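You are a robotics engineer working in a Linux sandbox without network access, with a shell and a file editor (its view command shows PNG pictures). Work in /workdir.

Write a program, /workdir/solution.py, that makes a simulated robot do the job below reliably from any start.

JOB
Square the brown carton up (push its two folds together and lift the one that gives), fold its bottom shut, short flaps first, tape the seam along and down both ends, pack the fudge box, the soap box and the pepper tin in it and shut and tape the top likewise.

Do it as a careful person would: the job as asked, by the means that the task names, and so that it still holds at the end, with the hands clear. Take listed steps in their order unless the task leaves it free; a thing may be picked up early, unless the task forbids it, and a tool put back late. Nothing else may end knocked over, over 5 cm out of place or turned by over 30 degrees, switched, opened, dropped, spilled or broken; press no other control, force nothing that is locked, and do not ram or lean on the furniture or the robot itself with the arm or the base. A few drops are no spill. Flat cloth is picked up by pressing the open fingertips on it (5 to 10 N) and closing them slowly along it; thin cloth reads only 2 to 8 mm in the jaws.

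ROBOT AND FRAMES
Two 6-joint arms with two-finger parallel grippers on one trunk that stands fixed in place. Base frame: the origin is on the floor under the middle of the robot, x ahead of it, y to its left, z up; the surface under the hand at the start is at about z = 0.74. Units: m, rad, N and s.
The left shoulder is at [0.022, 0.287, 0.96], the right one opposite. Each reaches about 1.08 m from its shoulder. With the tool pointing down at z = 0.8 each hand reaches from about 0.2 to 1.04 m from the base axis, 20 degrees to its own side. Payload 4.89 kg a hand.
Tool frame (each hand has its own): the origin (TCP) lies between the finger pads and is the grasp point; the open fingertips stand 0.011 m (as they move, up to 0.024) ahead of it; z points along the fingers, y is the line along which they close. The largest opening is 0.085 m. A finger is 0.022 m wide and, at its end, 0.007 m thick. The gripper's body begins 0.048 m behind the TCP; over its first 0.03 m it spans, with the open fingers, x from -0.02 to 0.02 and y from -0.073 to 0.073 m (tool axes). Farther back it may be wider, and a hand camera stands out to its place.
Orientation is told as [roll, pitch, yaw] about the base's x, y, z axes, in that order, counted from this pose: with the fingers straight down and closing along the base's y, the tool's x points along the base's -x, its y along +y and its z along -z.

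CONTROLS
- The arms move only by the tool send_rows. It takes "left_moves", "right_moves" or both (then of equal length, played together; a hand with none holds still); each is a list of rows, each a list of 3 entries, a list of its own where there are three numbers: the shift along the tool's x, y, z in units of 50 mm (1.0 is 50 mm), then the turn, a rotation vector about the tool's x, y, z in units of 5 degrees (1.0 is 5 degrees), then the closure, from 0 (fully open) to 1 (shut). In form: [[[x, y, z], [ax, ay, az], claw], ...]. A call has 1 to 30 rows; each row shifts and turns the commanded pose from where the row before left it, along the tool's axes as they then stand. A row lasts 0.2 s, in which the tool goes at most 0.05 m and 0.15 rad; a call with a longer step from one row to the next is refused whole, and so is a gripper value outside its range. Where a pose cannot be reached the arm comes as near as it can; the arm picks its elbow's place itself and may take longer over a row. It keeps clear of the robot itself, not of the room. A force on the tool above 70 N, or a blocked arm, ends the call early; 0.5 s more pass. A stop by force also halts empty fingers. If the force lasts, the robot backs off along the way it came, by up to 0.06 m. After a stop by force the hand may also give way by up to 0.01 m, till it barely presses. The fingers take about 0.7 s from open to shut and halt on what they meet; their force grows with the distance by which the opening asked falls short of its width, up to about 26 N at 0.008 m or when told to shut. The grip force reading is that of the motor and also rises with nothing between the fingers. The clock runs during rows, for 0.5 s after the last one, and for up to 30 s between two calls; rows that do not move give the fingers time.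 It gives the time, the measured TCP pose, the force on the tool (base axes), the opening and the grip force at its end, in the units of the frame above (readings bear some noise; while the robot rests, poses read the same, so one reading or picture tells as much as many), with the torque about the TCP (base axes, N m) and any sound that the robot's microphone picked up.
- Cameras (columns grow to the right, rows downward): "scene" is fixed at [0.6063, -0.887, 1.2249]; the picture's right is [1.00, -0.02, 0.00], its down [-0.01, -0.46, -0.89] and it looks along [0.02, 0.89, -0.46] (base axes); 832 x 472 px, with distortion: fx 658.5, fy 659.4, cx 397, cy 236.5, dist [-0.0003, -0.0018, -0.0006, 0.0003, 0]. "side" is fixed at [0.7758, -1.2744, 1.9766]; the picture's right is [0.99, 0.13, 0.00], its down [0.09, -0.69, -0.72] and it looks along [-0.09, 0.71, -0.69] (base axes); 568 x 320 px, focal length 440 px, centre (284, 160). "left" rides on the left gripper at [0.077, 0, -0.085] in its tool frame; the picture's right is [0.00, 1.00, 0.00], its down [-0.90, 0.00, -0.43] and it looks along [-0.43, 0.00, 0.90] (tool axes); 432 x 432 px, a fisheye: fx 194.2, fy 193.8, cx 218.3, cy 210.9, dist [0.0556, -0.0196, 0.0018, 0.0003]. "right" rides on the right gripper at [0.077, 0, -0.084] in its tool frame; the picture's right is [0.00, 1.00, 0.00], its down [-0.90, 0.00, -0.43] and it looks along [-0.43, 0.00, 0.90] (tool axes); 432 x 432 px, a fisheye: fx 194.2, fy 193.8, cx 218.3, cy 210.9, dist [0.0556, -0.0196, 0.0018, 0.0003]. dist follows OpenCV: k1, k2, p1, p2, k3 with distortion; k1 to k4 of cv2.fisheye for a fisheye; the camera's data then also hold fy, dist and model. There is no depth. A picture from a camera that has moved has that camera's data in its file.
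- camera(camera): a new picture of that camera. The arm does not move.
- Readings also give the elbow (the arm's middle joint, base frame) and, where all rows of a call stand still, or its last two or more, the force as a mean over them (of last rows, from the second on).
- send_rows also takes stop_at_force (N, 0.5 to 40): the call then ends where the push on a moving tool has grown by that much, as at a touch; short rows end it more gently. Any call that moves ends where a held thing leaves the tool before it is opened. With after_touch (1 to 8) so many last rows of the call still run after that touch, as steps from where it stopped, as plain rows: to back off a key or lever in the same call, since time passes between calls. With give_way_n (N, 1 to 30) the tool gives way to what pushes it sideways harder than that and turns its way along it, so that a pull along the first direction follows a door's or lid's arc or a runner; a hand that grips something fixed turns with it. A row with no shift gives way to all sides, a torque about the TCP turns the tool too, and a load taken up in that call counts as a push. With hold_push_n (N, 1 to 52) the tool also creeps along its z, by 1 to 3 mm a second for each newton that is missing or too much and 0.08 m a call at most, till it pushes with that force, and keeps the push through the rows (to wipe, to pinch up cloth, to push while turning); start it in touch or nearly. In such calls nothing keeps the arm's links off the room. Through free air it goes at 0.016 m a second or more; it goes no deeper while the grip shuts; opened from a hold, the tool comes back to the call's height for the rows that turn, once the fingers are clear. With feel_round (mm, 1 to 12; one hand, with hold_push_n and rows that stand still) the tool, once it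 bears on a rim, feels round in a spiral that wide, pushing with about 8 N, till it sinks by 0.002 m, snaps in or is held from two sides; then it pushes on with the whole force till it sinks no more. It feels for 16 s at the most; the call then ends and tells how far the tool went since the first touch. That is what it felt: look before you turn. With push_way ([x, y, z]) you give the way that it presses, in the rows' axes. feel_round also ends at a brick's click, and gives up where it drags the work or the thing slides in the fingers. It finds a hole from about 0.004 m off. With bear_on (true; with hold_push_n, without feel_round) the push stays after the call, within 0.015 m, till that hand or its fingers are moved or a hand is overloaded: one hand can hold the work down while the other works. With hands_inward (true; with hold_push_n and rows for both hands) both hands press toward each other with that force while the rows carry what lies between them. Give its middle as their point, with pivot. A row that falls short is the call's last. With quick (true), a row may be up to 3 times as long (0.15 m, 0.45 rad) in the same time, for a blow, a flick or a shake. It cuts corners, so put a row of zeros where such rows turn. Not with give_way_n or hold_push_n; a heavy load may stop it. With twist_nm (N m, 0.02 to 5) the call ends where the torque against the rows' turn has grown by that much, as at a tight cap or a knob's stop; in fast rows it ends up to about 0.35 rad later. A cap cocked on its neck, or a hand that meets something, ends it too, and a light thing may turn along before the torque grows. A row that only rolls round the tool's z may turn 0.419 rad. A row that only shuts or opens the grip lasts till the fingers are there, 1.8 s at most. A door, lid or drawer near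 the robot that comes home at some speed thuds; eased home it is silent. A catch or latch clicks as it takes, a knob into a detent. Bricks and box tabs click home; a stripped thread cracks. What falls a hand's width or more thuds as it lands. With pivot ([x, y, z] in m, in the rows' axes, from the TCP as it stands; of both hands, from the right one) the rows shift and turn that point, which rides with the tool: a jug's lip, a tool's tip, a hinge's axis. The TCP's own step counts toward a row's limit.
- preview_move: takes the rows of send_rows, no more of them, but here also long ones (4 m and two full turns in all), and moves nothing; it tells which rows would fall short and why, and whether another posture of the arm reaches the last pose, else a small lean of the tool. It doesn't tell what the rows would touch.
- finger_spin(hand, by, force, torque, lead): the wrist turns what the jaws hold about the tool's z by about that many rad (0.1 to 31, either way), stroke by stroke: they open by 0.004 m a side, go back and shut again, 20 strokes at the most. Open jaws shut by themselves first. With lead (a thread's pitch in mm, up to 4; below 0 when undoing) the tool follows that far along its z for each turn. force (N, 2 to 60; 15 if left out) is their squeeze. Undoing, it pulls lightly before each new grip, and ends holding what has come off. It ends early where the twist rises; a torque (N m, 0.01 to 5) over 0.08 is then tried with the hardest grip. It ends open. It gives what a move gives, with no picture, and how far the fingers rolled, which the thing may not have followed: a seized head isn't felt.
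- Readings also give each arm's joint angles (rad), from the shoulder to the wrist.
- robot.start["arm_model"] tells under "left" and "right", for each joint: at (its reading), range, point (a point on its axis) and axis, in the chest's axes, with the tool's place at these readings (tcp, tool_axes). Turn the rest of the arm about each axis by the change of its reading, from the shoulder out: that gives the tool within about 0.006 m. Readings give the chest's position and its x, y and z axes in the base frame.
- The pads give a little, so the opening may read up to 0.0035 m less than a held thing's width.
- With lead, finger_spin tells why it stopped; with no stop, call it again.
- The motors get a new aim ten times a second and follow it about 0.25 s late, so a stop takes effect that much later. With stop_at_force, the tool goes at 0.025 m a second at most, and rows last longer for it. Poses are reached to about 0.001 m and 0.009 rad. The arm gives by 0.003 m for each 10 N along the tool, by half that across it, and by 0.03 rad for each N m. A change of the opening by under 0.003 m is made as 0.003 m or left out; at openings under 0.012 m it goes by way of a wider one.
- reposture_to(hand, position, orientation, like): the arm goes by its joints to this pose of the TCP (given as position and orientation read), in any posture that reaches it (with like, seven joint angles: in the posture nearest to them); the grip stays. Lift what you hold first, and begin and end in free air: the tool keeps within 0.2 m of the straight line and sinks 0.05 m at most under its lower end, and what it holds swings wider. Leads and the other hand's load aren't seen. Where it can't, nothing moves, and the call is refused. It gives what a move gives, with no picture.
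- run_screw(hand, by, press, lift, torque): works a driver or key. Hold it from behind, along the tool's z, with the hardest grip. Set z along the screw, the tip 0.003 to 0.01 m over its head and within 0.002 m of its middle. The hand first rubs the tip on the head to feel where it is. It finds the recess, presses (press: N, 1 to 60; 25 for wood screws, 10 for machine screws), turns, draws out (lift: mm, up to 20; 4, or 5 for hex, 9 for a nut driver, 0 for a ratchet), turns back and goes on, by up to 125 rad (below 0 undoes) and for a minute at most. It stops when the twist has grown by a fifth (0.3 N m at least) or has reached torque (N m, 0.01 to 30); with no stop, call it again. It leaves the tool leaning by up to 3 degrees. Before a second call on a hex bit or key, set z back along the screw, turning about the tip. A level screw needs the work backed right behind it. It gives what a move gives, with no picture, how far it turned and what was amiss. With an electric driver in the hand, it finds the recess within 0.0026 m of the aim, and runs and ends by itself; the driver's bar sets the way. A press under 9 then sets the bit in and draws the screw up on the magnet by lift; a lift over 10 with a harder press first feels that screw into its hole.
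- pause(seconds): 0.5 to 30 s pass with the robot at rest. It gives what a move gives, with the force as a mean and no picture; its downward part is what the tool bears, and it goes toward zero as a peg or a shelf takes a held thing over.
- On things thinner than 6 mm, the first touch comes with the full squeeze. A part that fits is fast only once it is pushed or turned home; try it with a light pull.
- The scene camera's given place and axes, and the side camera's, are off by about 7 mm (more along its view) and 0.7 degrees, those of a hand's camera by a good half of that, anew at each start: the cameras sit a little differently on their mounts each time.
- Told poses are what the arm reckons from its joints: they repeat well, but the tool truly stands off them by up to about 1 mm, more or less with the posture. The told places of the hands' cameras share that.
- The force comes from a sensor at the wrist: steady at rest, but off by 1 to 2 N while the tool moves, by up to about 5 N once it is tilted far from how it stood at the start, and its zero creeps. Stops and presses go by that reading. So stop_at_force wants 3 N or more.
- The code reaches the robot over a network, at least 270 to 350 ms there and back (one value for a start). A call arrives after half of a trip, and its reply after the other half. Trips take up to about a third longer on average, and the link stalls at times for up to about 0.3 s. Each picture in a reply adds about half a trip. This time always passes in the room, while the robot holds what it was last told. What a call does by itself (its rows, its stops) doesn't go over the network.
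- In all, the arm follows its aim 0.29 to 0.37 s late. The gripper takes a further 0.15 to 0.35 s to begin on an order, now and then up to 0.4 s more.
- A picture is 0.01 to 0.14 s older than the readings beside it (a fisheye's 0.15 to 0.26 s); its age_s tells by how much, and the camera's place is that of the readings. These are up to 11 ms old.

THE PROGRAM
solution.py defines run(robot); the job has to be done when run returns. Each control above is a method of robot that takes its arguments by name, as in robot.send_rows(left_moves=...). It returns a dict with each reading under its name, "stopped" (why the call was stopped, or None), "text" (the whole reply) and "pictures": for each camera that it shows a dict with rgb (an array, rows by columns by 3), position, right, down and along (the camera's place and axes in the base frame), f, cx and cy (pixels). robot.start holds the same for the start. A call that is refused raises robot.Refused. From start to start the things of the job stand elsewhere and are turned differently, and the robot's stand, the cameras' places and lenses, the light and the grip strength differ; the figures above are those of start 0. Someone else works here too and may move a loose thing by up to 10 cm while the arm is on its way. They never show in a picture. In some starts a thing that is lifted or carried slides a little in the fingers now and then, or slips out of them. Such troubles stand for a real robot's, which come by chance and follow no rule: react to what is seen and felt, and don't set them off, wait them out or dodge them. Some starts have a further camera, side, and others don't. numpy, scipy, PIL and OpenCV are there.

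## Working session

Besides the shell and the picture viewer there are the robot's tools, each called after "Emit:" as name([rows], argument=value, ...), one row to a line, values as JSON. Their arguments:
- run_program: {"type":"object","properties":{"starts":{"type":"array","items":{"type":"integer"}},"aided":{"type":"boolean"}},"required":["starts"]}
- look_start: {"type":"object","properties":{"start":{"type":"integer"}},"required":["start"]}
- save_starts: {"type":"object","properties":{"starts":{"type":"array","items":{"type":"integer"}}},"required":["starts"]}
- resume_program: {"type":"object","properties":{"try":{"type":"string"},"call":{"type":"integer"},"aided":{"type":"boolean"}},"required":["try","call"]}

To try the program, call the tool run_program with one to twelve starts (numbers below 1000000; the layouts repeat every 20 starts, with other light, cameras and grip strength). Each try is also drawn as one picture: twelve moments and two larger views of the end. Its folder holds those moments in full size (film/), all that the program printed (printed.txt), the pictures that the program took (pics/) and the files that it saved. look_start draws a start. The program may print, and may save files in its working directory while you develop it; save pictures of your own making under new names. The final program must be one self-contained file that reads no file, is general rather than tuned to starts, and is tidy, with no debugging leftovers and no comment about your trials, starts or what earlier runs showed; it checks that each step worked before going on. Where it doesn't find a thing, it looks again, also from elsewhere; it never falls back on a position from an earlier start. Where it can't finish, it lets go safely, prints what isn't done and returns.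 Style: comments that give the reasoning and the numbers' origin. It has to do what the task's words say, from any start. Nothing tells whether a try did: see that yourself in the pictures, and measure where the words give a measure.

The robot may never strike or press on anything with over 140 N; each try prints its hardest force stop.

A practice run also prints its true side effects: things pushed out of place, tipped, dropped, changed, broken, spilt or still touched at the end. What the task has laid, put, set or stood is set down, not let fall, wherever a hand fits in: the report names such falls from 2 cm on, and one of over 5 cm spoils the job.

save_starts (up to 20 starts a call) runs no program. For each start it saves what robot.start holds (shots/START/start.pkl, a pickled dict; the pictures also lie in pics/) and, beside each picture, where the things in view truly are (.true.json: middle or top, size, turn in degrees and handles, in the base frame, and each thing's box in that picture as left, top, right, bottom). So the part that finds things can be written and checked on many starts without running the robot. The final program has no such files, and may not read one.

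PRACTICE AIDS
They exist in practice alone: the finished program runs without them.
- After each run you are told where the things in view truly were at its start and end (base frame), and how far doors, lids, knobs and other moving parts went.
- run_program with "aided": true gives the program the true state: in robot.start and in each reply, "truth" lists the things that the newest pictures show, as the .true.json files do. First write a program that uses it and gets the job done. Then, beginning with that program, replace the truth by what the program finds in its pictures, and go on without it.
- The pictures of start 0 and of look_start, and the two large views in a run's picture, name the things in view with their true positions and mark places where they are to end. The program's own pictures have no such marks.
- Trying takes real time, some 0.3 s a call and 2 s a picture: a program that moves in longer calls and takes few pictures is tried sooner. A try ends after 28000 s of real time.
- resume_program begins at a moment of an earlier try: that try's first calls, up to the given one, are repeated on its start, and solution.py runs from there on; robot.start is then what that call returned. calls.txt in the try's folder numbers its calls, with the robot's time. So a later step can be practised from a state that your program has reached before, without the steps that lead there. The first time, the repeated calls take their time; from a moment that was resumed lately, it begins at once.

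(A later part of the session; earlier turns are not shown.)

```bash
cd /workdir && cat src/e_poses.py
```

```text
# --------------------------------------------------------- the hands' poses
# Pure geometry, shared by the planning and the moves. Angles here are in degrees.

HALF_OPEN, HALF_OPEN_TIP = 0.45, 0.0212     # a closure, and how far the tips then stand ahead of the TCP
FINGER = 0.011                              # half a finger's width
HALF_FLAT, SHORT_WALL = 0.205, 0.17


def tip_pose(tip, up, camera_side, closure=HALF_OPEN):
    """The pose that has the fingertips at a point and the hand along up from there."""
    ahead = np.interp(closure, [0, HALF_OPEN, 1], [0.011, HALF_OPEN_TIP, 0.024])
    return tip + ahead * up, tool(-up, camera_side), closure


def vantage(hand, target, distance, tilt, bearing=0.0, roll=0.0):
    """The camera looks at a target from its own shoulder's side, past the fingers."""
    home = SHOULDER[hand] - target
    side = axes((0, 0, np.arctan2(home[1], home[0]) + rad(bearing)))[0]
    up = lean(side, tilt)
    rotation = turn(rad(roll) * up) @ tool(-up, side)
    return target + distance * up - rotation @ CAMERA, rotation, 0.0


def allowing(pose, slip):
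    """The pose that puts a thing, slid along the tool's z and x and turned about its y, where pose would."""
    rotation = pose[1] @ turn(-slip[2] * EY)
    return pose[0] - rotation @ [slip[1], 0, slip[0]], rotation


def on_flat(flat, height):
    """Both hands over the flat carton's walls, to slide it."""
    x = axes(flat)[0]
    return {hand: tip_pose(spot(flat, s * 0.12, 0, height), lean(s * x, 5), s * x) for hand, s in SIDE.items()}


def at_folds(flat, out, height=0.003):
    """Both hands beside the flat carton's two folds, the cameras turned away from it."""
    x = axes(flat)[0]
    return {hand: tip_pose(spot(flat, s * (HALF_FLAT + FINGER + out), 0, height), Z, s * x)
            for hand, s in SIDE.items()}


def leaning_back(touching, x):
    """The left hand leans 14 degrees about its tips' inner edge, to make room for the rising wall."""
    edge = touching[0] + FINGER * x - HALF_OPEN_TIP * Z
    q = turn(rad(14) * np.cross(x, Z))
    return edge + q @ (touching[0] - edge) + 0.003 * Z, q @ touching[1]


def raising(touching, x, angle):
    """The right hand carries its fold round the arc of the short wall.

    The creases give at 20 to 30 N, which takes 26 mm of the arms' and the card's spring;
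    higher up little is needed. The hand leans over the fold, so that it cannot slip under.
    """
    fold = np.r_[(touching[0] - FINGER * x)[:2], TABLE + 0.0125]
    hinge = fold - SHORT_WALL * x - 0.009 * Z
    squeeze = np.interp(angle, [3, 6, 15, 30, 45, 70, 85, 100, 120], [26, 24, 12, 4, 2, 3, 5, 5, 2]) / 1000
    over = np.interp(angle, [20, 80, 135], [0, 45, 55])
    point = (hinge + (SHORT_WALL - squeeze) * lean(x, 90 - angle)
             + np.interp(angle, [3, 45], [0, 0.0035]) * lean(x, 90 - over))
    q = turn(rad(over) * np.cross(x, Z))
    return point + q @ (touching[0] - fold), q @ touching[1]


CLAMP = 0.005       # how far the hands aim inside the walls; that makes about 19 N


def clamping(hand, place, level, pitch, out):
    """A hand on the middle of its short wall, leaning 22 degrees clear of the flaps."""
    x, y = axes(place)
    x = SIDE[hand] * x
    up = np.cos(rad(22)) * lean(y, pitch) + np.sin(rad(22)) * x
    edge = spot(place, 0, 0, level) + (HALF_LENGTH + out) * x
    return tip_pose(edge + FINGER * tool(-up, x)[:, 0], up, x, 0.2)


def carrying(hand, pitch, start, end, high, turned):
    """A hand's way from beside the carton at start to beside it at end, each a place and a level.

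    The yaw changes last: with its hand pitched far, the right wrist's last joint is near its end.
    It changes in small steps, since on a chord the hands would crush the carton.
    """
    places = np.linspace(start[0], np.r_[end[0][:2], start[0][2]], 10)
    return ([clamping(hand, *start, pitch, out) for out in (0.03, -CLAMP)]
            + [clamping(hand, place, high, pitch + turned * k / 9, -CLAMP) for k, place in enumerate(places)]
            + [clamping(hand, place, high, pitch + turned, -CLAMP) for place in np.linspace(places[-1], end[0], 7)[1:]]
            + [clamping(hand, end[0], end[1] + above, pitch + turned, out) for above, out in ((0.012, -CLAMP), (0, 0.03))])


def over_walls(place, top):
    x = axes(place)[0]
    return {hand: tip_pose(spot(place, s * (HALF_LENGTH + 0.04), 0, top + 0.03), Z, s * x, 0.2) for hand, s in SIDE.items()}


def on_flap(middle, out, hinge, angle, radius, leant):
    """Fingertips on a flap's outer face, radius from its hinge."""
    normal, up = lean(out, 90 - angle), lean(out, leant)
    across = FINGER * abs(tool(-up, out)[:, 0] @ normal)
    tip = middle + hinge[0] * out + hinge[1] * Z + radius * lean(-out, angle) + (0.002 + across) * normal
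    return tip_pose(tip, up, out)


def on_short_flaps(place, level, angle):
    """Near the middle the hands lean apart, or they would meet."""
    leant = np.interp(angle, [0, 60, 140, 152], [0, 11, 11, 8])
    return {hand: on_flap(spot(place, 0, 0, level), s * axes(place)[0], SHORT_HINGE, angle, 0.062, leant)
            for hand, s in SIDE.items()}


def on_long_flaps(place, level, angle):
    """The left hand has the far flap and the right hand the near one."""
    leant = np.interp(angle, [0, 60, 90], [0, 14, 16])
    return {hand: on_flap(spot(place, 0, 0, level), -s * axes(place)[1], LONG_HINGE, angle, 0.058, leant)
            for hand, s in SIDE.items()}


def astride(place, level, above):
    """The left hand, open, with a finger on each long flap and room for the gun on its right."""
    x = axes(place)[0]
    return tip_pose(spot(place, -0.02, 0, level + HALF_HEIGHT + above), lean(-x, 10), -x, 0.08)


def beside_tape(place, level, above, x=0.05, y=0.05):
    """The left hand on the far flap, behind the gun."""
    far = axes(place)[1]
    return tip_pose(spot(place, x, y, level + HALF_HEIGHT + above), lean(far, 12), far, 0.3)


def out_of_the_way(place, level):
    """The left hand while the gun goes by."""
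    return beside_tape(place, level, 0.05, -0.02, 0.12)


# In the gun's own axes, from the middle of its width: the grip and the roller's axle.
# Gripped at 45 degrees, it can be picked up lying and used nose down.
GUN_MID = 0.029
GUN_GRIP = np.array([-0.052, -0.017, 0.002]), tool(EX - Z, EX + Z)
ROLLER = np.array([0.1415, -0.0495, 0])
GUN_BALLS = np.array([[u, -0.017, 0, 0.017] for u in np.arange(-0.14, -0.02, 0.02)]
                     + [[0.038, 0.01, 0, 0.058], [0.105, -0.028, 0, 0.025], [0.135, -0.045, 0, 0.022]])
# The nose's angle from straight down, towards +x. The blade follows the roller and touches
# a wall at 42 degrees or less; it clears the carton's edge from 56 on.
NOSE_START, NOSE_END, NOSE_CUT = -10, 58, 30


def on_gun(gun, above=0.0):
    frame = np.array([*axes(gun), Z]).T
    return spot(gun, 0, 0, GUN_MID + above) + frame @ GUN_GRIP[0], frame @ GUN_GRIP[1]


def of_gun(pose, points):
    """Where points of the gun are while the hand holds it at a pose."""
    return pose[0] + (points - GUN_GRIP[0]) @ (pose[1] @ GUN_GRIP[1].T).T


def gun_balls(pose):
    return np.c_[of_gun(pose, GUN_BALLS[:, :3]), GUN_BALLS[:, 3]]


def rolling(place, level, x, z, nose):
    """The right hand, when the roller's axle is at (x, z) from the carton's middle, over the seam."""
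    along, across = axes(place)
    forward = -lean(-along, nose)
    frame = np.c_[forward, np.cross(-across, forward), -across]
    return spot(place, x, 0, level + z) + frame @ (GUN_GRIP[0] - ROLLER), frame @ GUN_GRIP[1]


def give(nose):
    """How far the roller gives way (m per N, in x and z): the arm's own 0.2 mm, and 0.034 rad per N m."""
    u, v, _ = ROLLER - GUN_GRIP[0]
    c, s = np.cos(rad(nose)), np.sin(rad(nose))
    lever = np.array([u * c - v * s, u * s + v * c])
    return 0.0002 * np.eye(2) + 0.034 * np.outer(lever, lever)


# The way of the roller's axle, as (x, z, nose) from the carton's middle. The tape starts and
# ends 65 mm below the top. The roller would catch on the ends of the flaps, so it goes round
# the two edges through the air, AIR off the card, and the tape bends round them behind it.
WALL_X, TOP_Z, LEG_Z, AIR = HALF_LENGTH + 0.012, HALF_HEIGHT + 0.012, -0.0125, 0.007
UP_THE_END = [(WALL_X, z, NOSE_START) for z in (LEG_Z, 0.005, 0.025, 0.042)]
ONTO_THE_TOP = [(x, TOP_Z, NOSE_START) for x in (0.116, 0.1, 0.08, 0.06)]
ALONG_THE_TOP = [(x, TOP_Z, nose) for x, nose in ((0.04, -10), (0.015, -10), (-0.01, -3), (-0.035, 8), (-0.06, 21),
                                                  (-0.085, 35), (-0.103, 47), (-0.116, 54))]
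DOWN_THE_END = [(-WALL_X, z, NOSE_END) for z in (0.042, 0.025, 0.005, LEG_Z)]
ROUND_THE_EDGE = np.array([(WALL_X + AIR, 0.044), (WALL_X + AIR, TOP_Z - 0.003), (WALL_X - 0.003, TOP_Z + AIR),
                           (0.116, TOP_Z + AIR)])


# The short flaps must be bent far down to stay shut, and only a strip 0.07 m wide across
# the carton's middle is out of their way. So the fudge goes on the floor there, and the soap
# and the tin on the fudge. For each: its y in the carton, the height of its foot, the side
# (+y or -y) that the camera is on and how far from its middle it is gripped. The hand is
# 0.154 m wide over its camera and has to pass between long flaps 0.166 m apart: leant by
# 15 degrees it is narrower, and it has 9 mm to either side with its TCP 0.043 m off the middle.
FLOOR, PACKING_LEAN = 0.004, 15
PACKING = {'fudge box': (0.0, FLOOR, 1, -0.043), 'soap box': (-0.036, 0.04, 1, -0.007), 'pepper tin': (0.043, 0.04, -1, 0.0)}
CARRY_HEIGHT = 0.22     # of their feet, 30 mm over the open flaps


def on_goods(name, place, foot, aside=0.0):
    """The left hand on one of the goods, its camera on the side of the place's +x."""
    x = axes(place)[0]
    return spot(place, PACKING[name][3], aside, foot + GOODS[name][1][2] - 0.006), tool(-lean(x, PACKING_LEAN), x)


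def packed(name, place):
    y, _, side, _ = PACKING[name]
    return moved(place, 0, y, side * np.pi / 2)


# ------------------------------------------------------------------ planning

def best(candidates, margins, enough=0.015):
    """The first candidate whose least margin is enough, else the one where it is greatest."""
    choice, top = None, -np.inf
    for candidate in candidates:
        least = np.inf
        for margin in margins(candidate):
            least = min(least, margin)
            if least <= top:
                break
        if least > top:
            choice, top = candidate, least
        if top >= enough:
            break
    return choice, top


def nearest_first(places, place):
    # A radian moves the carton's ends by about 0.2 m.
    return places[np.argsort(norm((places - place) * [1, 1, 0.2]))]


class Room:
    """What the arms must keep clear of, and the choice of places to work at."""

    def __init__(self, table, depth=0.33):
        self.table, self.depth = table, depth
        self.gun = self.board = None
        self.goods = {}

    def gap_to_fixed(self, body):
        d = self.depth
        blocks = [([0, 0, -0.05], [0.93, 0.7, 0]),                  # the table
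                  ([0.93, -0.16, -0.05], [2, 0.7, 0.04]),           # the next one, with its things
                  ([0.19, d, 0], [0.8, 0.7, 0.1]),                  # the leaflet, which leans back
                  ([0.19, d + 0.035, 0], [0.8, 0.7, 0.19]), ([0.19, d + 0.07, 0], [0.8, 0.7, 0.27]),
                  ([0, 0.44, 0], [0.3, 0.7, 0.13]),                 # the bag
                  ([0, 0.41, 0.62], [2, 0.7, 0.72]), ([-0.5, 0.69, 0], [2, 0.8, 1])]    # a shelf and the wall
        stand = [([-0.11, -0.56, -0.1], [0.17, 0.56, 0.06]), ([-0.12, -0.05, 0], [-0.02, 0.05, 0.7]),
                 ([-0.12, -0.125, 0.66], [0.02, 0.125, 0.8])]         # the robot's beam, mast and head
        return min(gap_to_blocks(body, self.table, blocks), gap_to_blocks(body, np.zeros(3), stand))

    def gap_to_loose(self, body, gun=True):
        gaps = [1.0]
        for name, place in self.goods.items():
            half = np.array(GOODS[name][1]) / [2, 2, 1] + BOARD * Z
            gaps.append(gap_to_blocks(body, place, [(-half, half)]))
        if self.board is not None:
            gaps.append(gap_to_blocks(body, self.board, [([*-BOARD_HALF, 0], [*BOARD_HALF, BOARD])]))
        if gun and self.gun is not None:
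            gaps.append(gap(body, gun_balls(on_gun(self.gun))))
        return min(gaps)

    def margin(self, poses, with_gun=False, apart_by=0.045):
        """By how much some poses, held at one time, are in reach and clear; below 0 if not."""
        margins, bodies = [], {}
        for hand, pose in poses.items():
            q = joints(hand, pose)
            if q is None:
                return -1.0
            bodies[hand] = balls(hand, q)
            if hand == 'right' and with_gun:
                bodies[hand] = np.vstack([bodies[hand], gun_balls(pose)[:-2]])
            # A wrist that comes within 0.16 m of its own shoulder's column is stopped.
            margins.append(gap(bodies[hand][14:], np.array([[*SHOULDER[hand] - h * Z, 0.11] for h in (0, 0.08)])))
            # A tenth of a radian to a stretched arm or a joint's end counts as a centimetre.
            margins += [0.1 * min(q[2] - 0.25, (q - JOINT_MIN).min(), (JOINT_MAX - q).min()),
                        self.gap_to_fixed(bodies[hand]) - 0.01,
                        self.gap_to_loose(np.vstack([bodies[hand], fingers(pose)]), not with_gun) + 0.003]
        if len(bodies) == 2:
            margins.append(gap(*bodies.values()) - apart_by)
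        return min(margins)

    def standing_margins(self, place, half_width=HALF_WIDTH, half_length=HALF_LENGTH):
        rim = to_base(place, grid(span(half_length, half_length / 8), span(half_width, half_width / 6), [0.02]))
        yield to_own(self.table, spot(place))[1] - HALF_WIDTH - 0.02
        yield self.depth - to_own(self.table, rim)[:, 1].max()
        yield self.gap_to_loose(np.c_[rim, np.full(len(rim), 0.012)]) + 0.005

    def squaring_margins(self, flat):
        x, touching = axes(flat)[0], at_folds(flat, 0)
        yield from self.standing_margins(flat, 0.135, HALF_FLAT)
        yield self.margin(at_folds(flat, 0.012))
        yield self.margin(at_folds(flat, 0.012, 0.12))
        yield self.margin({'left': leaning_back(touching['left'], x), 'right': raising(touching['right'], x, 88)})
        yield self.margin({'right': raising(touching['right'], x, 135)})
        tube = moved(flat, -SHORT_WALL / 2)
        yield to_own(self.table, spot(tube))[1] - HALF_WIDTH - 0.02
        yield self.margin(over_walls(tube, 2 * HALF_WIDTH))

    def work_margins(self, place, lower):
        """The margins of all that is done to the carton's upper end at a place, one at a time."""
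        state = State(OPEN, lower, False)
        level = state.level
        yield to_own(self.table, to_base(place, rectangle(2 * HALF_LENGTH, 2 * HALF_WIDTH, 0)))[:, 1].min()
        yield from self.standing_margins(place)
        holding = beside_tape(place, level, 0)
        for x, z, nose in ((-0.135, 0.06, NOSE_END), (-0.137, -0.015, NOSE_END), (-0.105, 0.065, NOSE_END - 10),
                           (-0.165, -0.015, NOSE_CUT)):
            yield self.margin({'left': holding, 'right': rolling(place, level, x, z, nose)}, True)
        yield self.margin({'left': astride(place, level, 0),
                           'right': rolling(place, level, 0.07, 0.065, NOSE_START)}, True, 0.01)
        yield self.margin({'right': rolling(place, level, 0.17, 0, NOSE_START)}, True)
        for name in self.goods if lower == SHUT else ():
            for foot in (PACKING[name][1], CARRY_HEIGHT):
                yield self.margin({'left': on_goods(name, packed(name, place), foot)})
        for poses in (over_walls(place, state.top), on_short_flaps(place, level + 0.08, -25),
                      on_short_flaps(place, level, 110),
                      on_long_flaps(place, level + 0.075, -15), on_long_flaps(place, level, -15),
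                      on_long_flaps(place, level, 90)):
            yield self.margin(poses, apart_by=0.02)

    def places_near(self, wish):
        spots = grid(np.arange(0.34, 0.57, 0.02), np.arange(0.11, 0.24, 0.02), rad(np.arange(-60, -9, 5)))
        places = np.c_[to_base(self.table, spots * [1, 1, 0])[:, :2], spots[:, 2]]
        return np.vstack([wish, nearest_first(places, wish)])

    def work_place(self, lower):
        """Best, the carton stands about mid-table with its length 25 degrees off the robot's ahead."""
        wish = np.r_[spot(self.table, 0.44, 0.15)[:2], rad(-25)]
        place, margin = best(self.places_near(wish), lambda place: self.work_margins(place, lower), 0.012)
        require(margin > -0.01, 'there is no room to work on the carton')
        return place

    def carrying_plan(self, start, end, high, turned):
        """For both hands the way with the most upright pitch that has room, and the least margin."""
        pitches = sorted(range(-85, 35 - turned // 2, 5), key=lambda pitch: abs(pitch + turned / 2))
        keys = (11, -1, 0, 17, 2, 3, 4, 5, 6, 7, 9, 14) if turned else (-1, 0, 2, 17)
        ways, least = {}, 1.0
        for hand in HANDS[::-1]:
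            ways[hand], margin = best((carrying(hand, pitch, start, end, high, turned) for pitch in pitches),
                                      lambda way: (self.margin({h: w[k] for h, w in {**ways, hand: way}.items()})
                                                   for k in keys), min(least, 0.015))
            least = min(least, margin)
            if least < -0.01:
                break
        return ways, least

    def landing(self, start, wish, level, high, turned):
        """Where to set the carton down: as near to a wish as both arms' reach allows."""
        def margins(place):
            yield from self.standing_margins(place, 0.136 if level == HALF_WIDTH else HALF_WIDTH)
            yield self.margin(over_walls(place, level + 0.136))
            yield self.carrying_plan(start, (place, level), high, turned)[1]

        return best(self.places_near(wish)[:100], margins, 0.006)

    def turning_place(self, level, then, high):
        """Where the carton can be turned without moving it."""
        def margins(place):
            yield from self.standing_margins(place, 0.136)
            yield self.carrying_plan((place, level), (place, then), high, 90)[1]

        return best(self.places_near(np.r_[spot(self.table, 0.46, 0.17)[:2], rad(-50)]), margins, 0.012)[0]

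    def watching(self, target, hands=HANDS, aside=50):
        """Cameras on a target from two sides, as far back as the room allows."""
        bearing = {'left': 0, 'right': aside}
        options = ({hand: vantage(hand, target, distance, tilt, bearing[hand] * part) for hand in hands}
                   for part in (1, 0.8, 0.5) for tilt in (42, 32) for distance in (0.42, 0.38, 0.33))
        return best(options, lambda poses: [self.margin(poses)])[0]

    def surveying(self):
        """Each camera over its half of the table, at three turns and tilts of the wrist."""
        for tilt, bearing, roll in ((22, -40, -25), (22, 40, 25), (10, 0, 0)):
            options = ({hand: vantage(hand, spot(self.table, x, y), 0.35, tilt, bearing, roll)
                        for hand, x in zip(HANDS, (0.24, 0.66))} for y in (0.18, 0.14, 0.1, 0.06))
            yield best(options, lambda poses: [self.margin(poses)])[0]

    def way_to_pick(self, name, place, foot, carton):
        """The turn of the hand, and how far aside of the middle it comes down, so that it has room."""
        others = copy.copy(self)
        others.goods = {other: where for other, where in self.goods.items() if other != name}
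        corners = rectangle(2 * HALF_LENGTH, 2 * HALF_WIDTH, 0)
        walls = [(np.minimum(a, b), np.maximum(a, b) + State(OPEN, SHUT, False).top * Z) for a, b in ring(corners)]

        def margins(way):
            for height in (foot, foot + 0.06, CARRY_HEIGHT):
                pose = on_goods(name, way[0], height, way[1]) + (0,)
                yield others.margin({'left': pose})
                if joints('left', pose) is not None:
                    yield gap_to_blocks(np.vstack([balls('left', joints('left', pose)), fingers(pose)]), carton, walls)

        turns = span(np.pi, np.pi / 6) if name == 'pepper tin' else [0, np.pi]
        outward = unit(spot(place) - SHOULDER['left'])
        places = sorted((moved(place, yaw=yaw) for yaw in turns), key=lambda p: axes(p)[0] @ outward)
        return best(((p, aside) for aside in (0, -0.009, 0.009) for p in places), margins, 0.005)[0]
```

```bash
cd /workdir && sed -n 1,330p src/f_job.py
```

```text
# ------------------------------------------------------------------- the job

class Job:
    def __init__(self, robot):
        self.robot, self.arms = robot, Arms(robot)
        self.mounts = dict.fromkeys(HANDS, np.zeros(6))
        self.wood = self.room = self.flat = self.carton = self.gun_home = self.roller = None
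        self.state = State(OPEN, OPEN, True)
        self.feet = dict.fromkeys(GOODS, BOARD)     # the height that each of the goods stands at
        self.slips = {}                             # for a hand that holds something: how that has slid
        self.load, self.clamped = None, False       # the goods in the left hand; the carton between both

    # ---- trying again

    def attempt(self, step, *args, hands=HANDS, tries=4):
        """Does a step. When it has not worked, the hands are freed and it begins anew, with a new look."""
        for number in range(1, tries + 1):
            try:
                return step(*args)
            except Trouble as trouble:
                print(f'{step.__name__.replace("_", " ")}, try {number}: {trouble}')
                self.free_hands(hands)
                if number == tries:
                    raise

    def free_hands(self, hands):
        """Sets down whatever is held, and leaves the hands high over the table."""
        arms = self.arms

        def back_out():
            arms.go(step=0.008, **{hand: shifted(arms.aim[hand], -0.03 * arms.aim[hand][1][:, 2]) for hand in hands})

        def rise():
            arms.go(step=0.02, **{hand: shifted(arms.aim[hand], max(0, TABLE + 0.32 - arms.aim[hand][0][2]) * Z)
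                                  for hand in hands})

        def park():
            arms.travel(**{hand: list(self.room.surveying())[-1][hand] for hand in hands})

        for part in (self.release_carton, back_out, rise, self.put_goods_back, self.put_gun_back, park):
            for _ in range(2 if self.room else 0):
                with contextlib.suppress(Trouble):
                    part()
                    break

    # ---- looking

    def look(self, hands=HANDS):
        self.arms.rest()        # a picture is up to 0.26 s older than the pose told with it
        return [View(self.robot.camera(camera=hand)['pictures'][hand], self.mounts[hand], self.wood) for hand in hands]

    def spots(self, x, y, step=0.006):
        """Places all over a part of the table."""
        own = grid(np.arange(*x, step), np.arange(*y, step), [0])
        return np.c_[to_base(self.room.table, own)[:, :2], np.full(len(own), self.room.table[2])]

    def survey(self):
        """Finds the table, learns how the cameras sit and finds the things."""
        first = self.look()
        table, score, _ = find_table(first)
        if score < 0.4:
            # The table lies ahead and to the right.
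            self.arms.travel(left=vantage('left', np.array([0.5, 0.0, TABLE]), 0.45, 15),
                             right=vantage('right', np.array([0.6, -0.4, TABLE]), 0.45, 15))
            raise Trouble('the table is not found')
        series = [first]
        for poses in Room(table).surveying():
            self.arms.travel(**poses)
            series.append(self.look())
        for hand, views in zip(HANDS, zip(*series)):
            self.mounts[hand] = calibrate(views)[0]
        views = series[0] + series[-1]
        table = fit(TABLE_RIM, views, table)[0]
        self.wood = wood_tint(views, table)
        for view in sum(series, []):
            view.wood = self.wood
        room = self.room = Room(table, free_depth(views, table))

        def in_any_look(name, find, least):
            place, score, _ = max(map(find, series), key=lambda found: found[1])
            require(score > least, f'the {name} is not found')
            return place

        places = np.vstack([self.spots((0.3, 0.7), (0.03, 0.32), 0.008) + [0, 0, yaw] for yaw in span(0.8, 0.05)])
        self.flat = in_any_look('flat carton', lambda views: find_flat(views, places), SURE_FLAT)
        spots = self.spots((0.55, 0.95), (0, 0.45))
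        room.gun = in_any_look('tape gun', lambda views: find_gun(views, spots), SURE)
        spots = self.spots((0, 0.4), (0, 0.42)) * [1, 1, 0] + BOARD * Z
        for name in GOODS:
            room.goods[name] = in_any_look(name, lambda views: find_goods(name, views[:1], spots), SURE)
            spots = spots[norm(spots[:, :2] - room.goods[name][:2]) > 0.055]
        room.board = find_board(series[-1][:1], room.goods)[0]

    def home_in(self, name, place, find, hover, reach=0.12):
        """Hovers over a thing until a look from there shows it where it was thought to be.

        Where that look is unsure, the hands step back and look farther round.
        """
        def stays(found):
            return norm((found - place) * [1, 1, 0.15]) < 0.015

        wider, at_rest = 0.12, False        # a thing may have been moved by 0.1 m
        for _ in range(5):
            poses = hover(place)
            self.arms.travel(**poses)
            found, sure = find(self.look(list(poses)), place, reach)
            if stays(found) and (sure or at_rest):
                return found if sure else place
            if not sure:
                self.arms.travel(**self.room.watching(spot(place, 0, 0, 0.1), list(poses)))
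                found, sure = find(self.look(list(poses)), place, wider)
                wider, at_rest = 0.3, sure and stays(found)
            place = found if sure else place
        raise Trouble(f'the {name} is not found')

    def find_flat(self, views, near, reach):
        place, score, _ = max(fit(FLAT, views, near), find_flat(views, around(near, reach, 3 * min(reach, 0.12))),
                              key=lambda found: found[1])
        return place, score > SURE_FLAT and norm(place[:2] - near[:2]) < 1.5 * reach

    def find_gun(self, views, near, reach):
        place, score, _ = find_gun(views, around(moved(near, 0.038, 0.01), reach, 0, 0.005))
        return np.r_[place[:2], near[2] + wrap(place[2] - near[2])], score > SURE

    def find_carton(self, views, near, reach):
        place, score, _ = find_carton(self.state, views, near, reach)
        return place, score > SURE and norm(place[:2] - near[:2]) < 1.5 * reach

    def approach_carton(self, hover):
        # From close by too little of the carton is seen to search for it; there it is only confirmed.
        self.carton = self.home_in('carton', self.carton, self.find_carton, hover, 0.016)

    def watching(self, place, aside=50):
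        return self.room.watching(spot(place, 0, 0, self.state.top - 0.08), aside=aside)

    def watch_carton(self, aside=50):
        """Both hands step back and look at the carton."""
        self.arms.travel(**self.watching(self.carton, aside))
        return self.look()

    def expect(self, state, complaint):
        """The carton has to look more like a new state than like the one that it was in."""
        old, self.state = self.state, state
        views = self.watch_carton()
        (before, old_score, _), (after, score, _) = (find_carton(s, views, self.carton, 0.12) for s in (old, state))
        if score < old_score:
            self.state, self.carton = old, before
            raise Trouble(complaint)
        require(score > SURE, 'the carton is not found')
        self.carton = after

    def check_slip(self, hand, shape, grip, view=None):
        """Measures how what a hand holds has slid between its pads."""
        view = (view or self.look([hand])[0]).in_hand(self.arms.pose(hand))
        places = around(self.slips[hand], 0.018, 0.27, 0.002, 0.03)
        far = norm((places - self.slips[hand]) * [1, 1, 0.07])
        slip, score, _ = search(shape.in_hand(grip), [view], places, -4 * far, tries=4)
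        require(score > SURE, 'what the hand holds is not seen in it')
        self.slips[hand] = slip

    def holding(self, hand, pose):
        return allowing(pose, self.slips[hand])

    # ---- feeling

    def zeros(self):
        self.arms.rest()
        return {hand: self.arms.force(hand) for hand in HANDS}

    def press(self, hands, force, zeros):
        """Goes down in short steps till each hand bears on what is under it with a force."""
        arms = self.arms
        for _ in range(12):
            missing = {hand: force - (arms.force(hand) - zeros[hand])[2] for hand in hands}
            if max(missing.values()) < 1.5:
                return
            # An arm and the card under it give by about 0.5 mm for a newton.
            arms.go(step=0.003, **{hand: shifted(arms.aim[hand], -Z * np.clip(0.0005 * m, -0.001, 0.003))
                                   for hand, m in missing.items()})
        raise Trouble('a hand finds nothing to press on')

    def lift_off(self, hands):
        """Fingers that leave a surface open a little, or they would be told to have lost it."""
        arms = self.arms
        arms.go(step=0.008, **{hand: shifted(arms.aim[hand], 0.03 * Z) + (max(0, arms.closure[hand] - 0.08),)
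                               for hand in hands})

    # ---- squaring up

    def slide_flat(self):
        """Slides the flat carton, if need be, to where there is room for a hand at either fold."""
        arms, room = self.arms, self.room
        for _ in range(4):
            flat = self.flat = self.home_in('flat carton', self.flat, self.find_flat, lambda flat: on_flat(flat, 0.16))
            if min(room.squaring_margins(flat)) > 0:
                return
            goal, margin = best(nearest_first(around(flat, 0.12, 0.5, 0.015, 0.1), flat), room.squaring_margins, 0.008)
            require(margin > -0.005, 'there is no room to square the carton up')
            if norm((goal - flat) * [1, 1, 0.2]) < 0.01:
                return
            zeros = self.zeros()
            arms.go(step=0.025, **on_flat(flat, 0.022))
            self.press(HANDS, 9, zeros)
            lower = {hand: arms.aim[hand][0] - pose[0] for hand, pose in on_flat(flat, 0).items()}
            ways = [on_flat(place, 0) for place in np.linspace(flat, goal, 6)[1:]]
            arms.go(step=0.005, swing=0.03, **{hand: [shifted(way[hand], lower[hand]) for way in ways] for hand in HANDS})
            self.lift_off(HANDS)
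            self.flat = goal
        raise Trouble('the flat carton does not slide')

    def sweep_fold(self, touching, x, start, end):
        angles = np.linspace(start, end, abs(end - start) // 3 + 1)[1:]
        self.arms.play({'right': [raising(touching, x, angle) for angle in angles]})

    def bend_over(self, touching, x, start):
        """The card springs back by about 45 degrees, and by less the longer it is held."""
        self.sweep_fold(touching, x, start, 135)
        self.arms.rest(9)
        self.sweep_fold(touching, x, 135, 96)
        self.arms.shift('right', 0.03 * (x + Z), step=0.005)
        self.arms.shift('right', 0.05 * (x + Z))

    def square_up(self):
        """The hands push the folds together, and the right one lifts its fold, which gives."""
        arms = self.arms
        self.slide_flat()
        flat = self.flat = self.home_in('flat carton', self.flat, self.find_flat, lambda flat: at_folds(flat, 0.012, 0.12), 0.016)
        x = axes(flat)[0]
        arms.go(step=0.025, **at_folds(flat, 0.012, 0.07))
        require(not arms.go(touch=6, step=0.005, **at_folds(flat, 0.012)), 'a hand has come down on something')
        arms.go(step=0.003, **at_folds(flat, 0.004))
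        require(arms.go(touch=5, step=0.002, **at_folds(flat, -0.006)), 'the folds are not felt')
        left, right = arms.aim['left'], arms.aim['right']
        arms.shift('right', -0.026 * x, step=0.003)
        require(arms.force('left') @ x < -10, 'the carton is not between the hands')
        self.sweep_fold(right, x, 3, 45)
        require(abs(arms.force('right') @ x) < 15, 'the fold has not given')
        arms.go(step=0.01, left=leaning_back(left, x))
        self.sweep_fold(right, x, 45, 87)
        arms.shift('left', 0.02 * Z - 0.015 * x, step=0.005)
        arms.shift('left', 0.2 * Z - 0.05 * x)
        arms.travel(**self.room.watching(spot(flat, -0.15, 0, 0.15), ['left']))
        self.bend_over(right, x, 87)
        self.carton = moved(flat, -SHORT_WALL / 2 - 0.005)
        self.true_up()

    def true_up(self):
        """Measures how far the walls are off square, and bends them over again if they have sprung back."""
        for _ in range(4):
            views = self.watch_carton()
            self.carton, skew, score = find_skew(views, self.carton)
            require(score > SURE, 'the carton has not come up')
            if skew > -4:
                return
            flat = moved(self.carton, SHORT_WALL / 2 - 0.003)
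            touching, x = at_folds(flat, 0)['right'], axes(flat)[0]
            start = int(90 + skew - 15)
            self.arms.travel(right=shifted(raising(touching, x, start), 0.05 * (x + Z)) + (HALF_OPEN,))
            self.arms.go(step=0.015, right=raising(touching, x, start))
            self.bend_over(touching, x, start)
        raise Trouble('the carton does not stay square')

    # ---- turning the carton over

    def turn_over(self, wish=None):
        """A quarter turn that brings the carton's near side to the top."""
        before, after = self.state, self.state.turned()
        high = np.hypot(before.level, after.level) + 0.018      # what swings under the middle clears the table
        goal = self.carton if wish is None else wish
        if self.room.landing((self.carton, before.level), goal, after.level, high, 90)[1] < 0.003:
            self.move_carton(self.room.turning_place(before.level, after.level, high))
        try:
            self.carry(self.carton if wish is None else wish, after, high)
        except Trouble:
            if not self.clamped:
                raise
            self.free_hands(HANDS)      # the look tells on which side it has come to rest
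        self.expect(after, 'the carton has not turned over')

    def move_carton(self, wish):
        self.carry(wish, self.state, self.state.level + 0.02)
        self.expect(self.state, '')

    def carry(self, wish, state, high):
        """Both hands clamp the carton by its short walls and set it down near a wished place."""
        arms, room, turned = self.arms, self.room, 90 * (state != self.state)
        self.approach_carton(lambda place: over_walls(place, self.state.top))
        start = self.carton, self.state.level
        place, margin = room.landing(start, wish, state.level, high, turned)
        require(margin > -0.005, 'there is no room to carry the carton')
        ways = room.carrying_plan(start, (place, state.level), high, turned)[0]

        def go(first, last, **options):
            return arms.go(**{hand: way[first:last] for hand, way in ways.items()}, **options)

        def squeeze():
            right, left = (arms.force(hand) - zeros[hand] for hand in ('right', 'left'))
            return (right - left) @ unit(arms.aim['right'][0] - arms.aim['left'][0]) / 2

        go(0, 1, step=0.025, swing=0.1)
        zeros = self.zeros()
        go(1, 2, step=0.004)
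        require(squeeze() > 9, 'the carton is not felt between the hands')
        self.clamped = True
        go(2, 3, step=0.01)
        go(3, -2, step=0.012, swing=0.07)
        require(squeeze() > 6, 'the carton has left the hands')
        go(-2, -1, step=0.01)
        self.release_carton()
        self.carton = place
        arms.go(step=0.025, swing=0.1, **over_walls(place, state.top))

    def release_carton(self):
        """Lowers a clamped carton till the table takes it, and parts the hands."""
        arms = self.arms
        if self.clamped:
            low = min(arms.aim[hand][0][2] for hand in HANDS) - TABLE - 0.045
            arms.go(touch=4, step=0.003, **{hand: shifted(arms.aim[hand], -low * Z) for hand in HANDS})
            self.clamped = False
            left, right = (arms.aim[hand][0] for hand in HANDS)
            self.carton = np.r_[(left + right)[:2] / 2, np.arctan2(*(right - left)[1::-1])]
            arms.go(step=0.005, **{hand: shifted(arms.aim[hand], 0.03 * s * axes(self.carton)[0])
                                   for hand, s in SIDE.items()})

    def make_room(self):
        """Brings the carton to where the arms have room for the flaps and the tape."""
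        for _ in range(3):
            if min(self.room.work_margins(self.carton, self.state.lower)) > 0.003:
```

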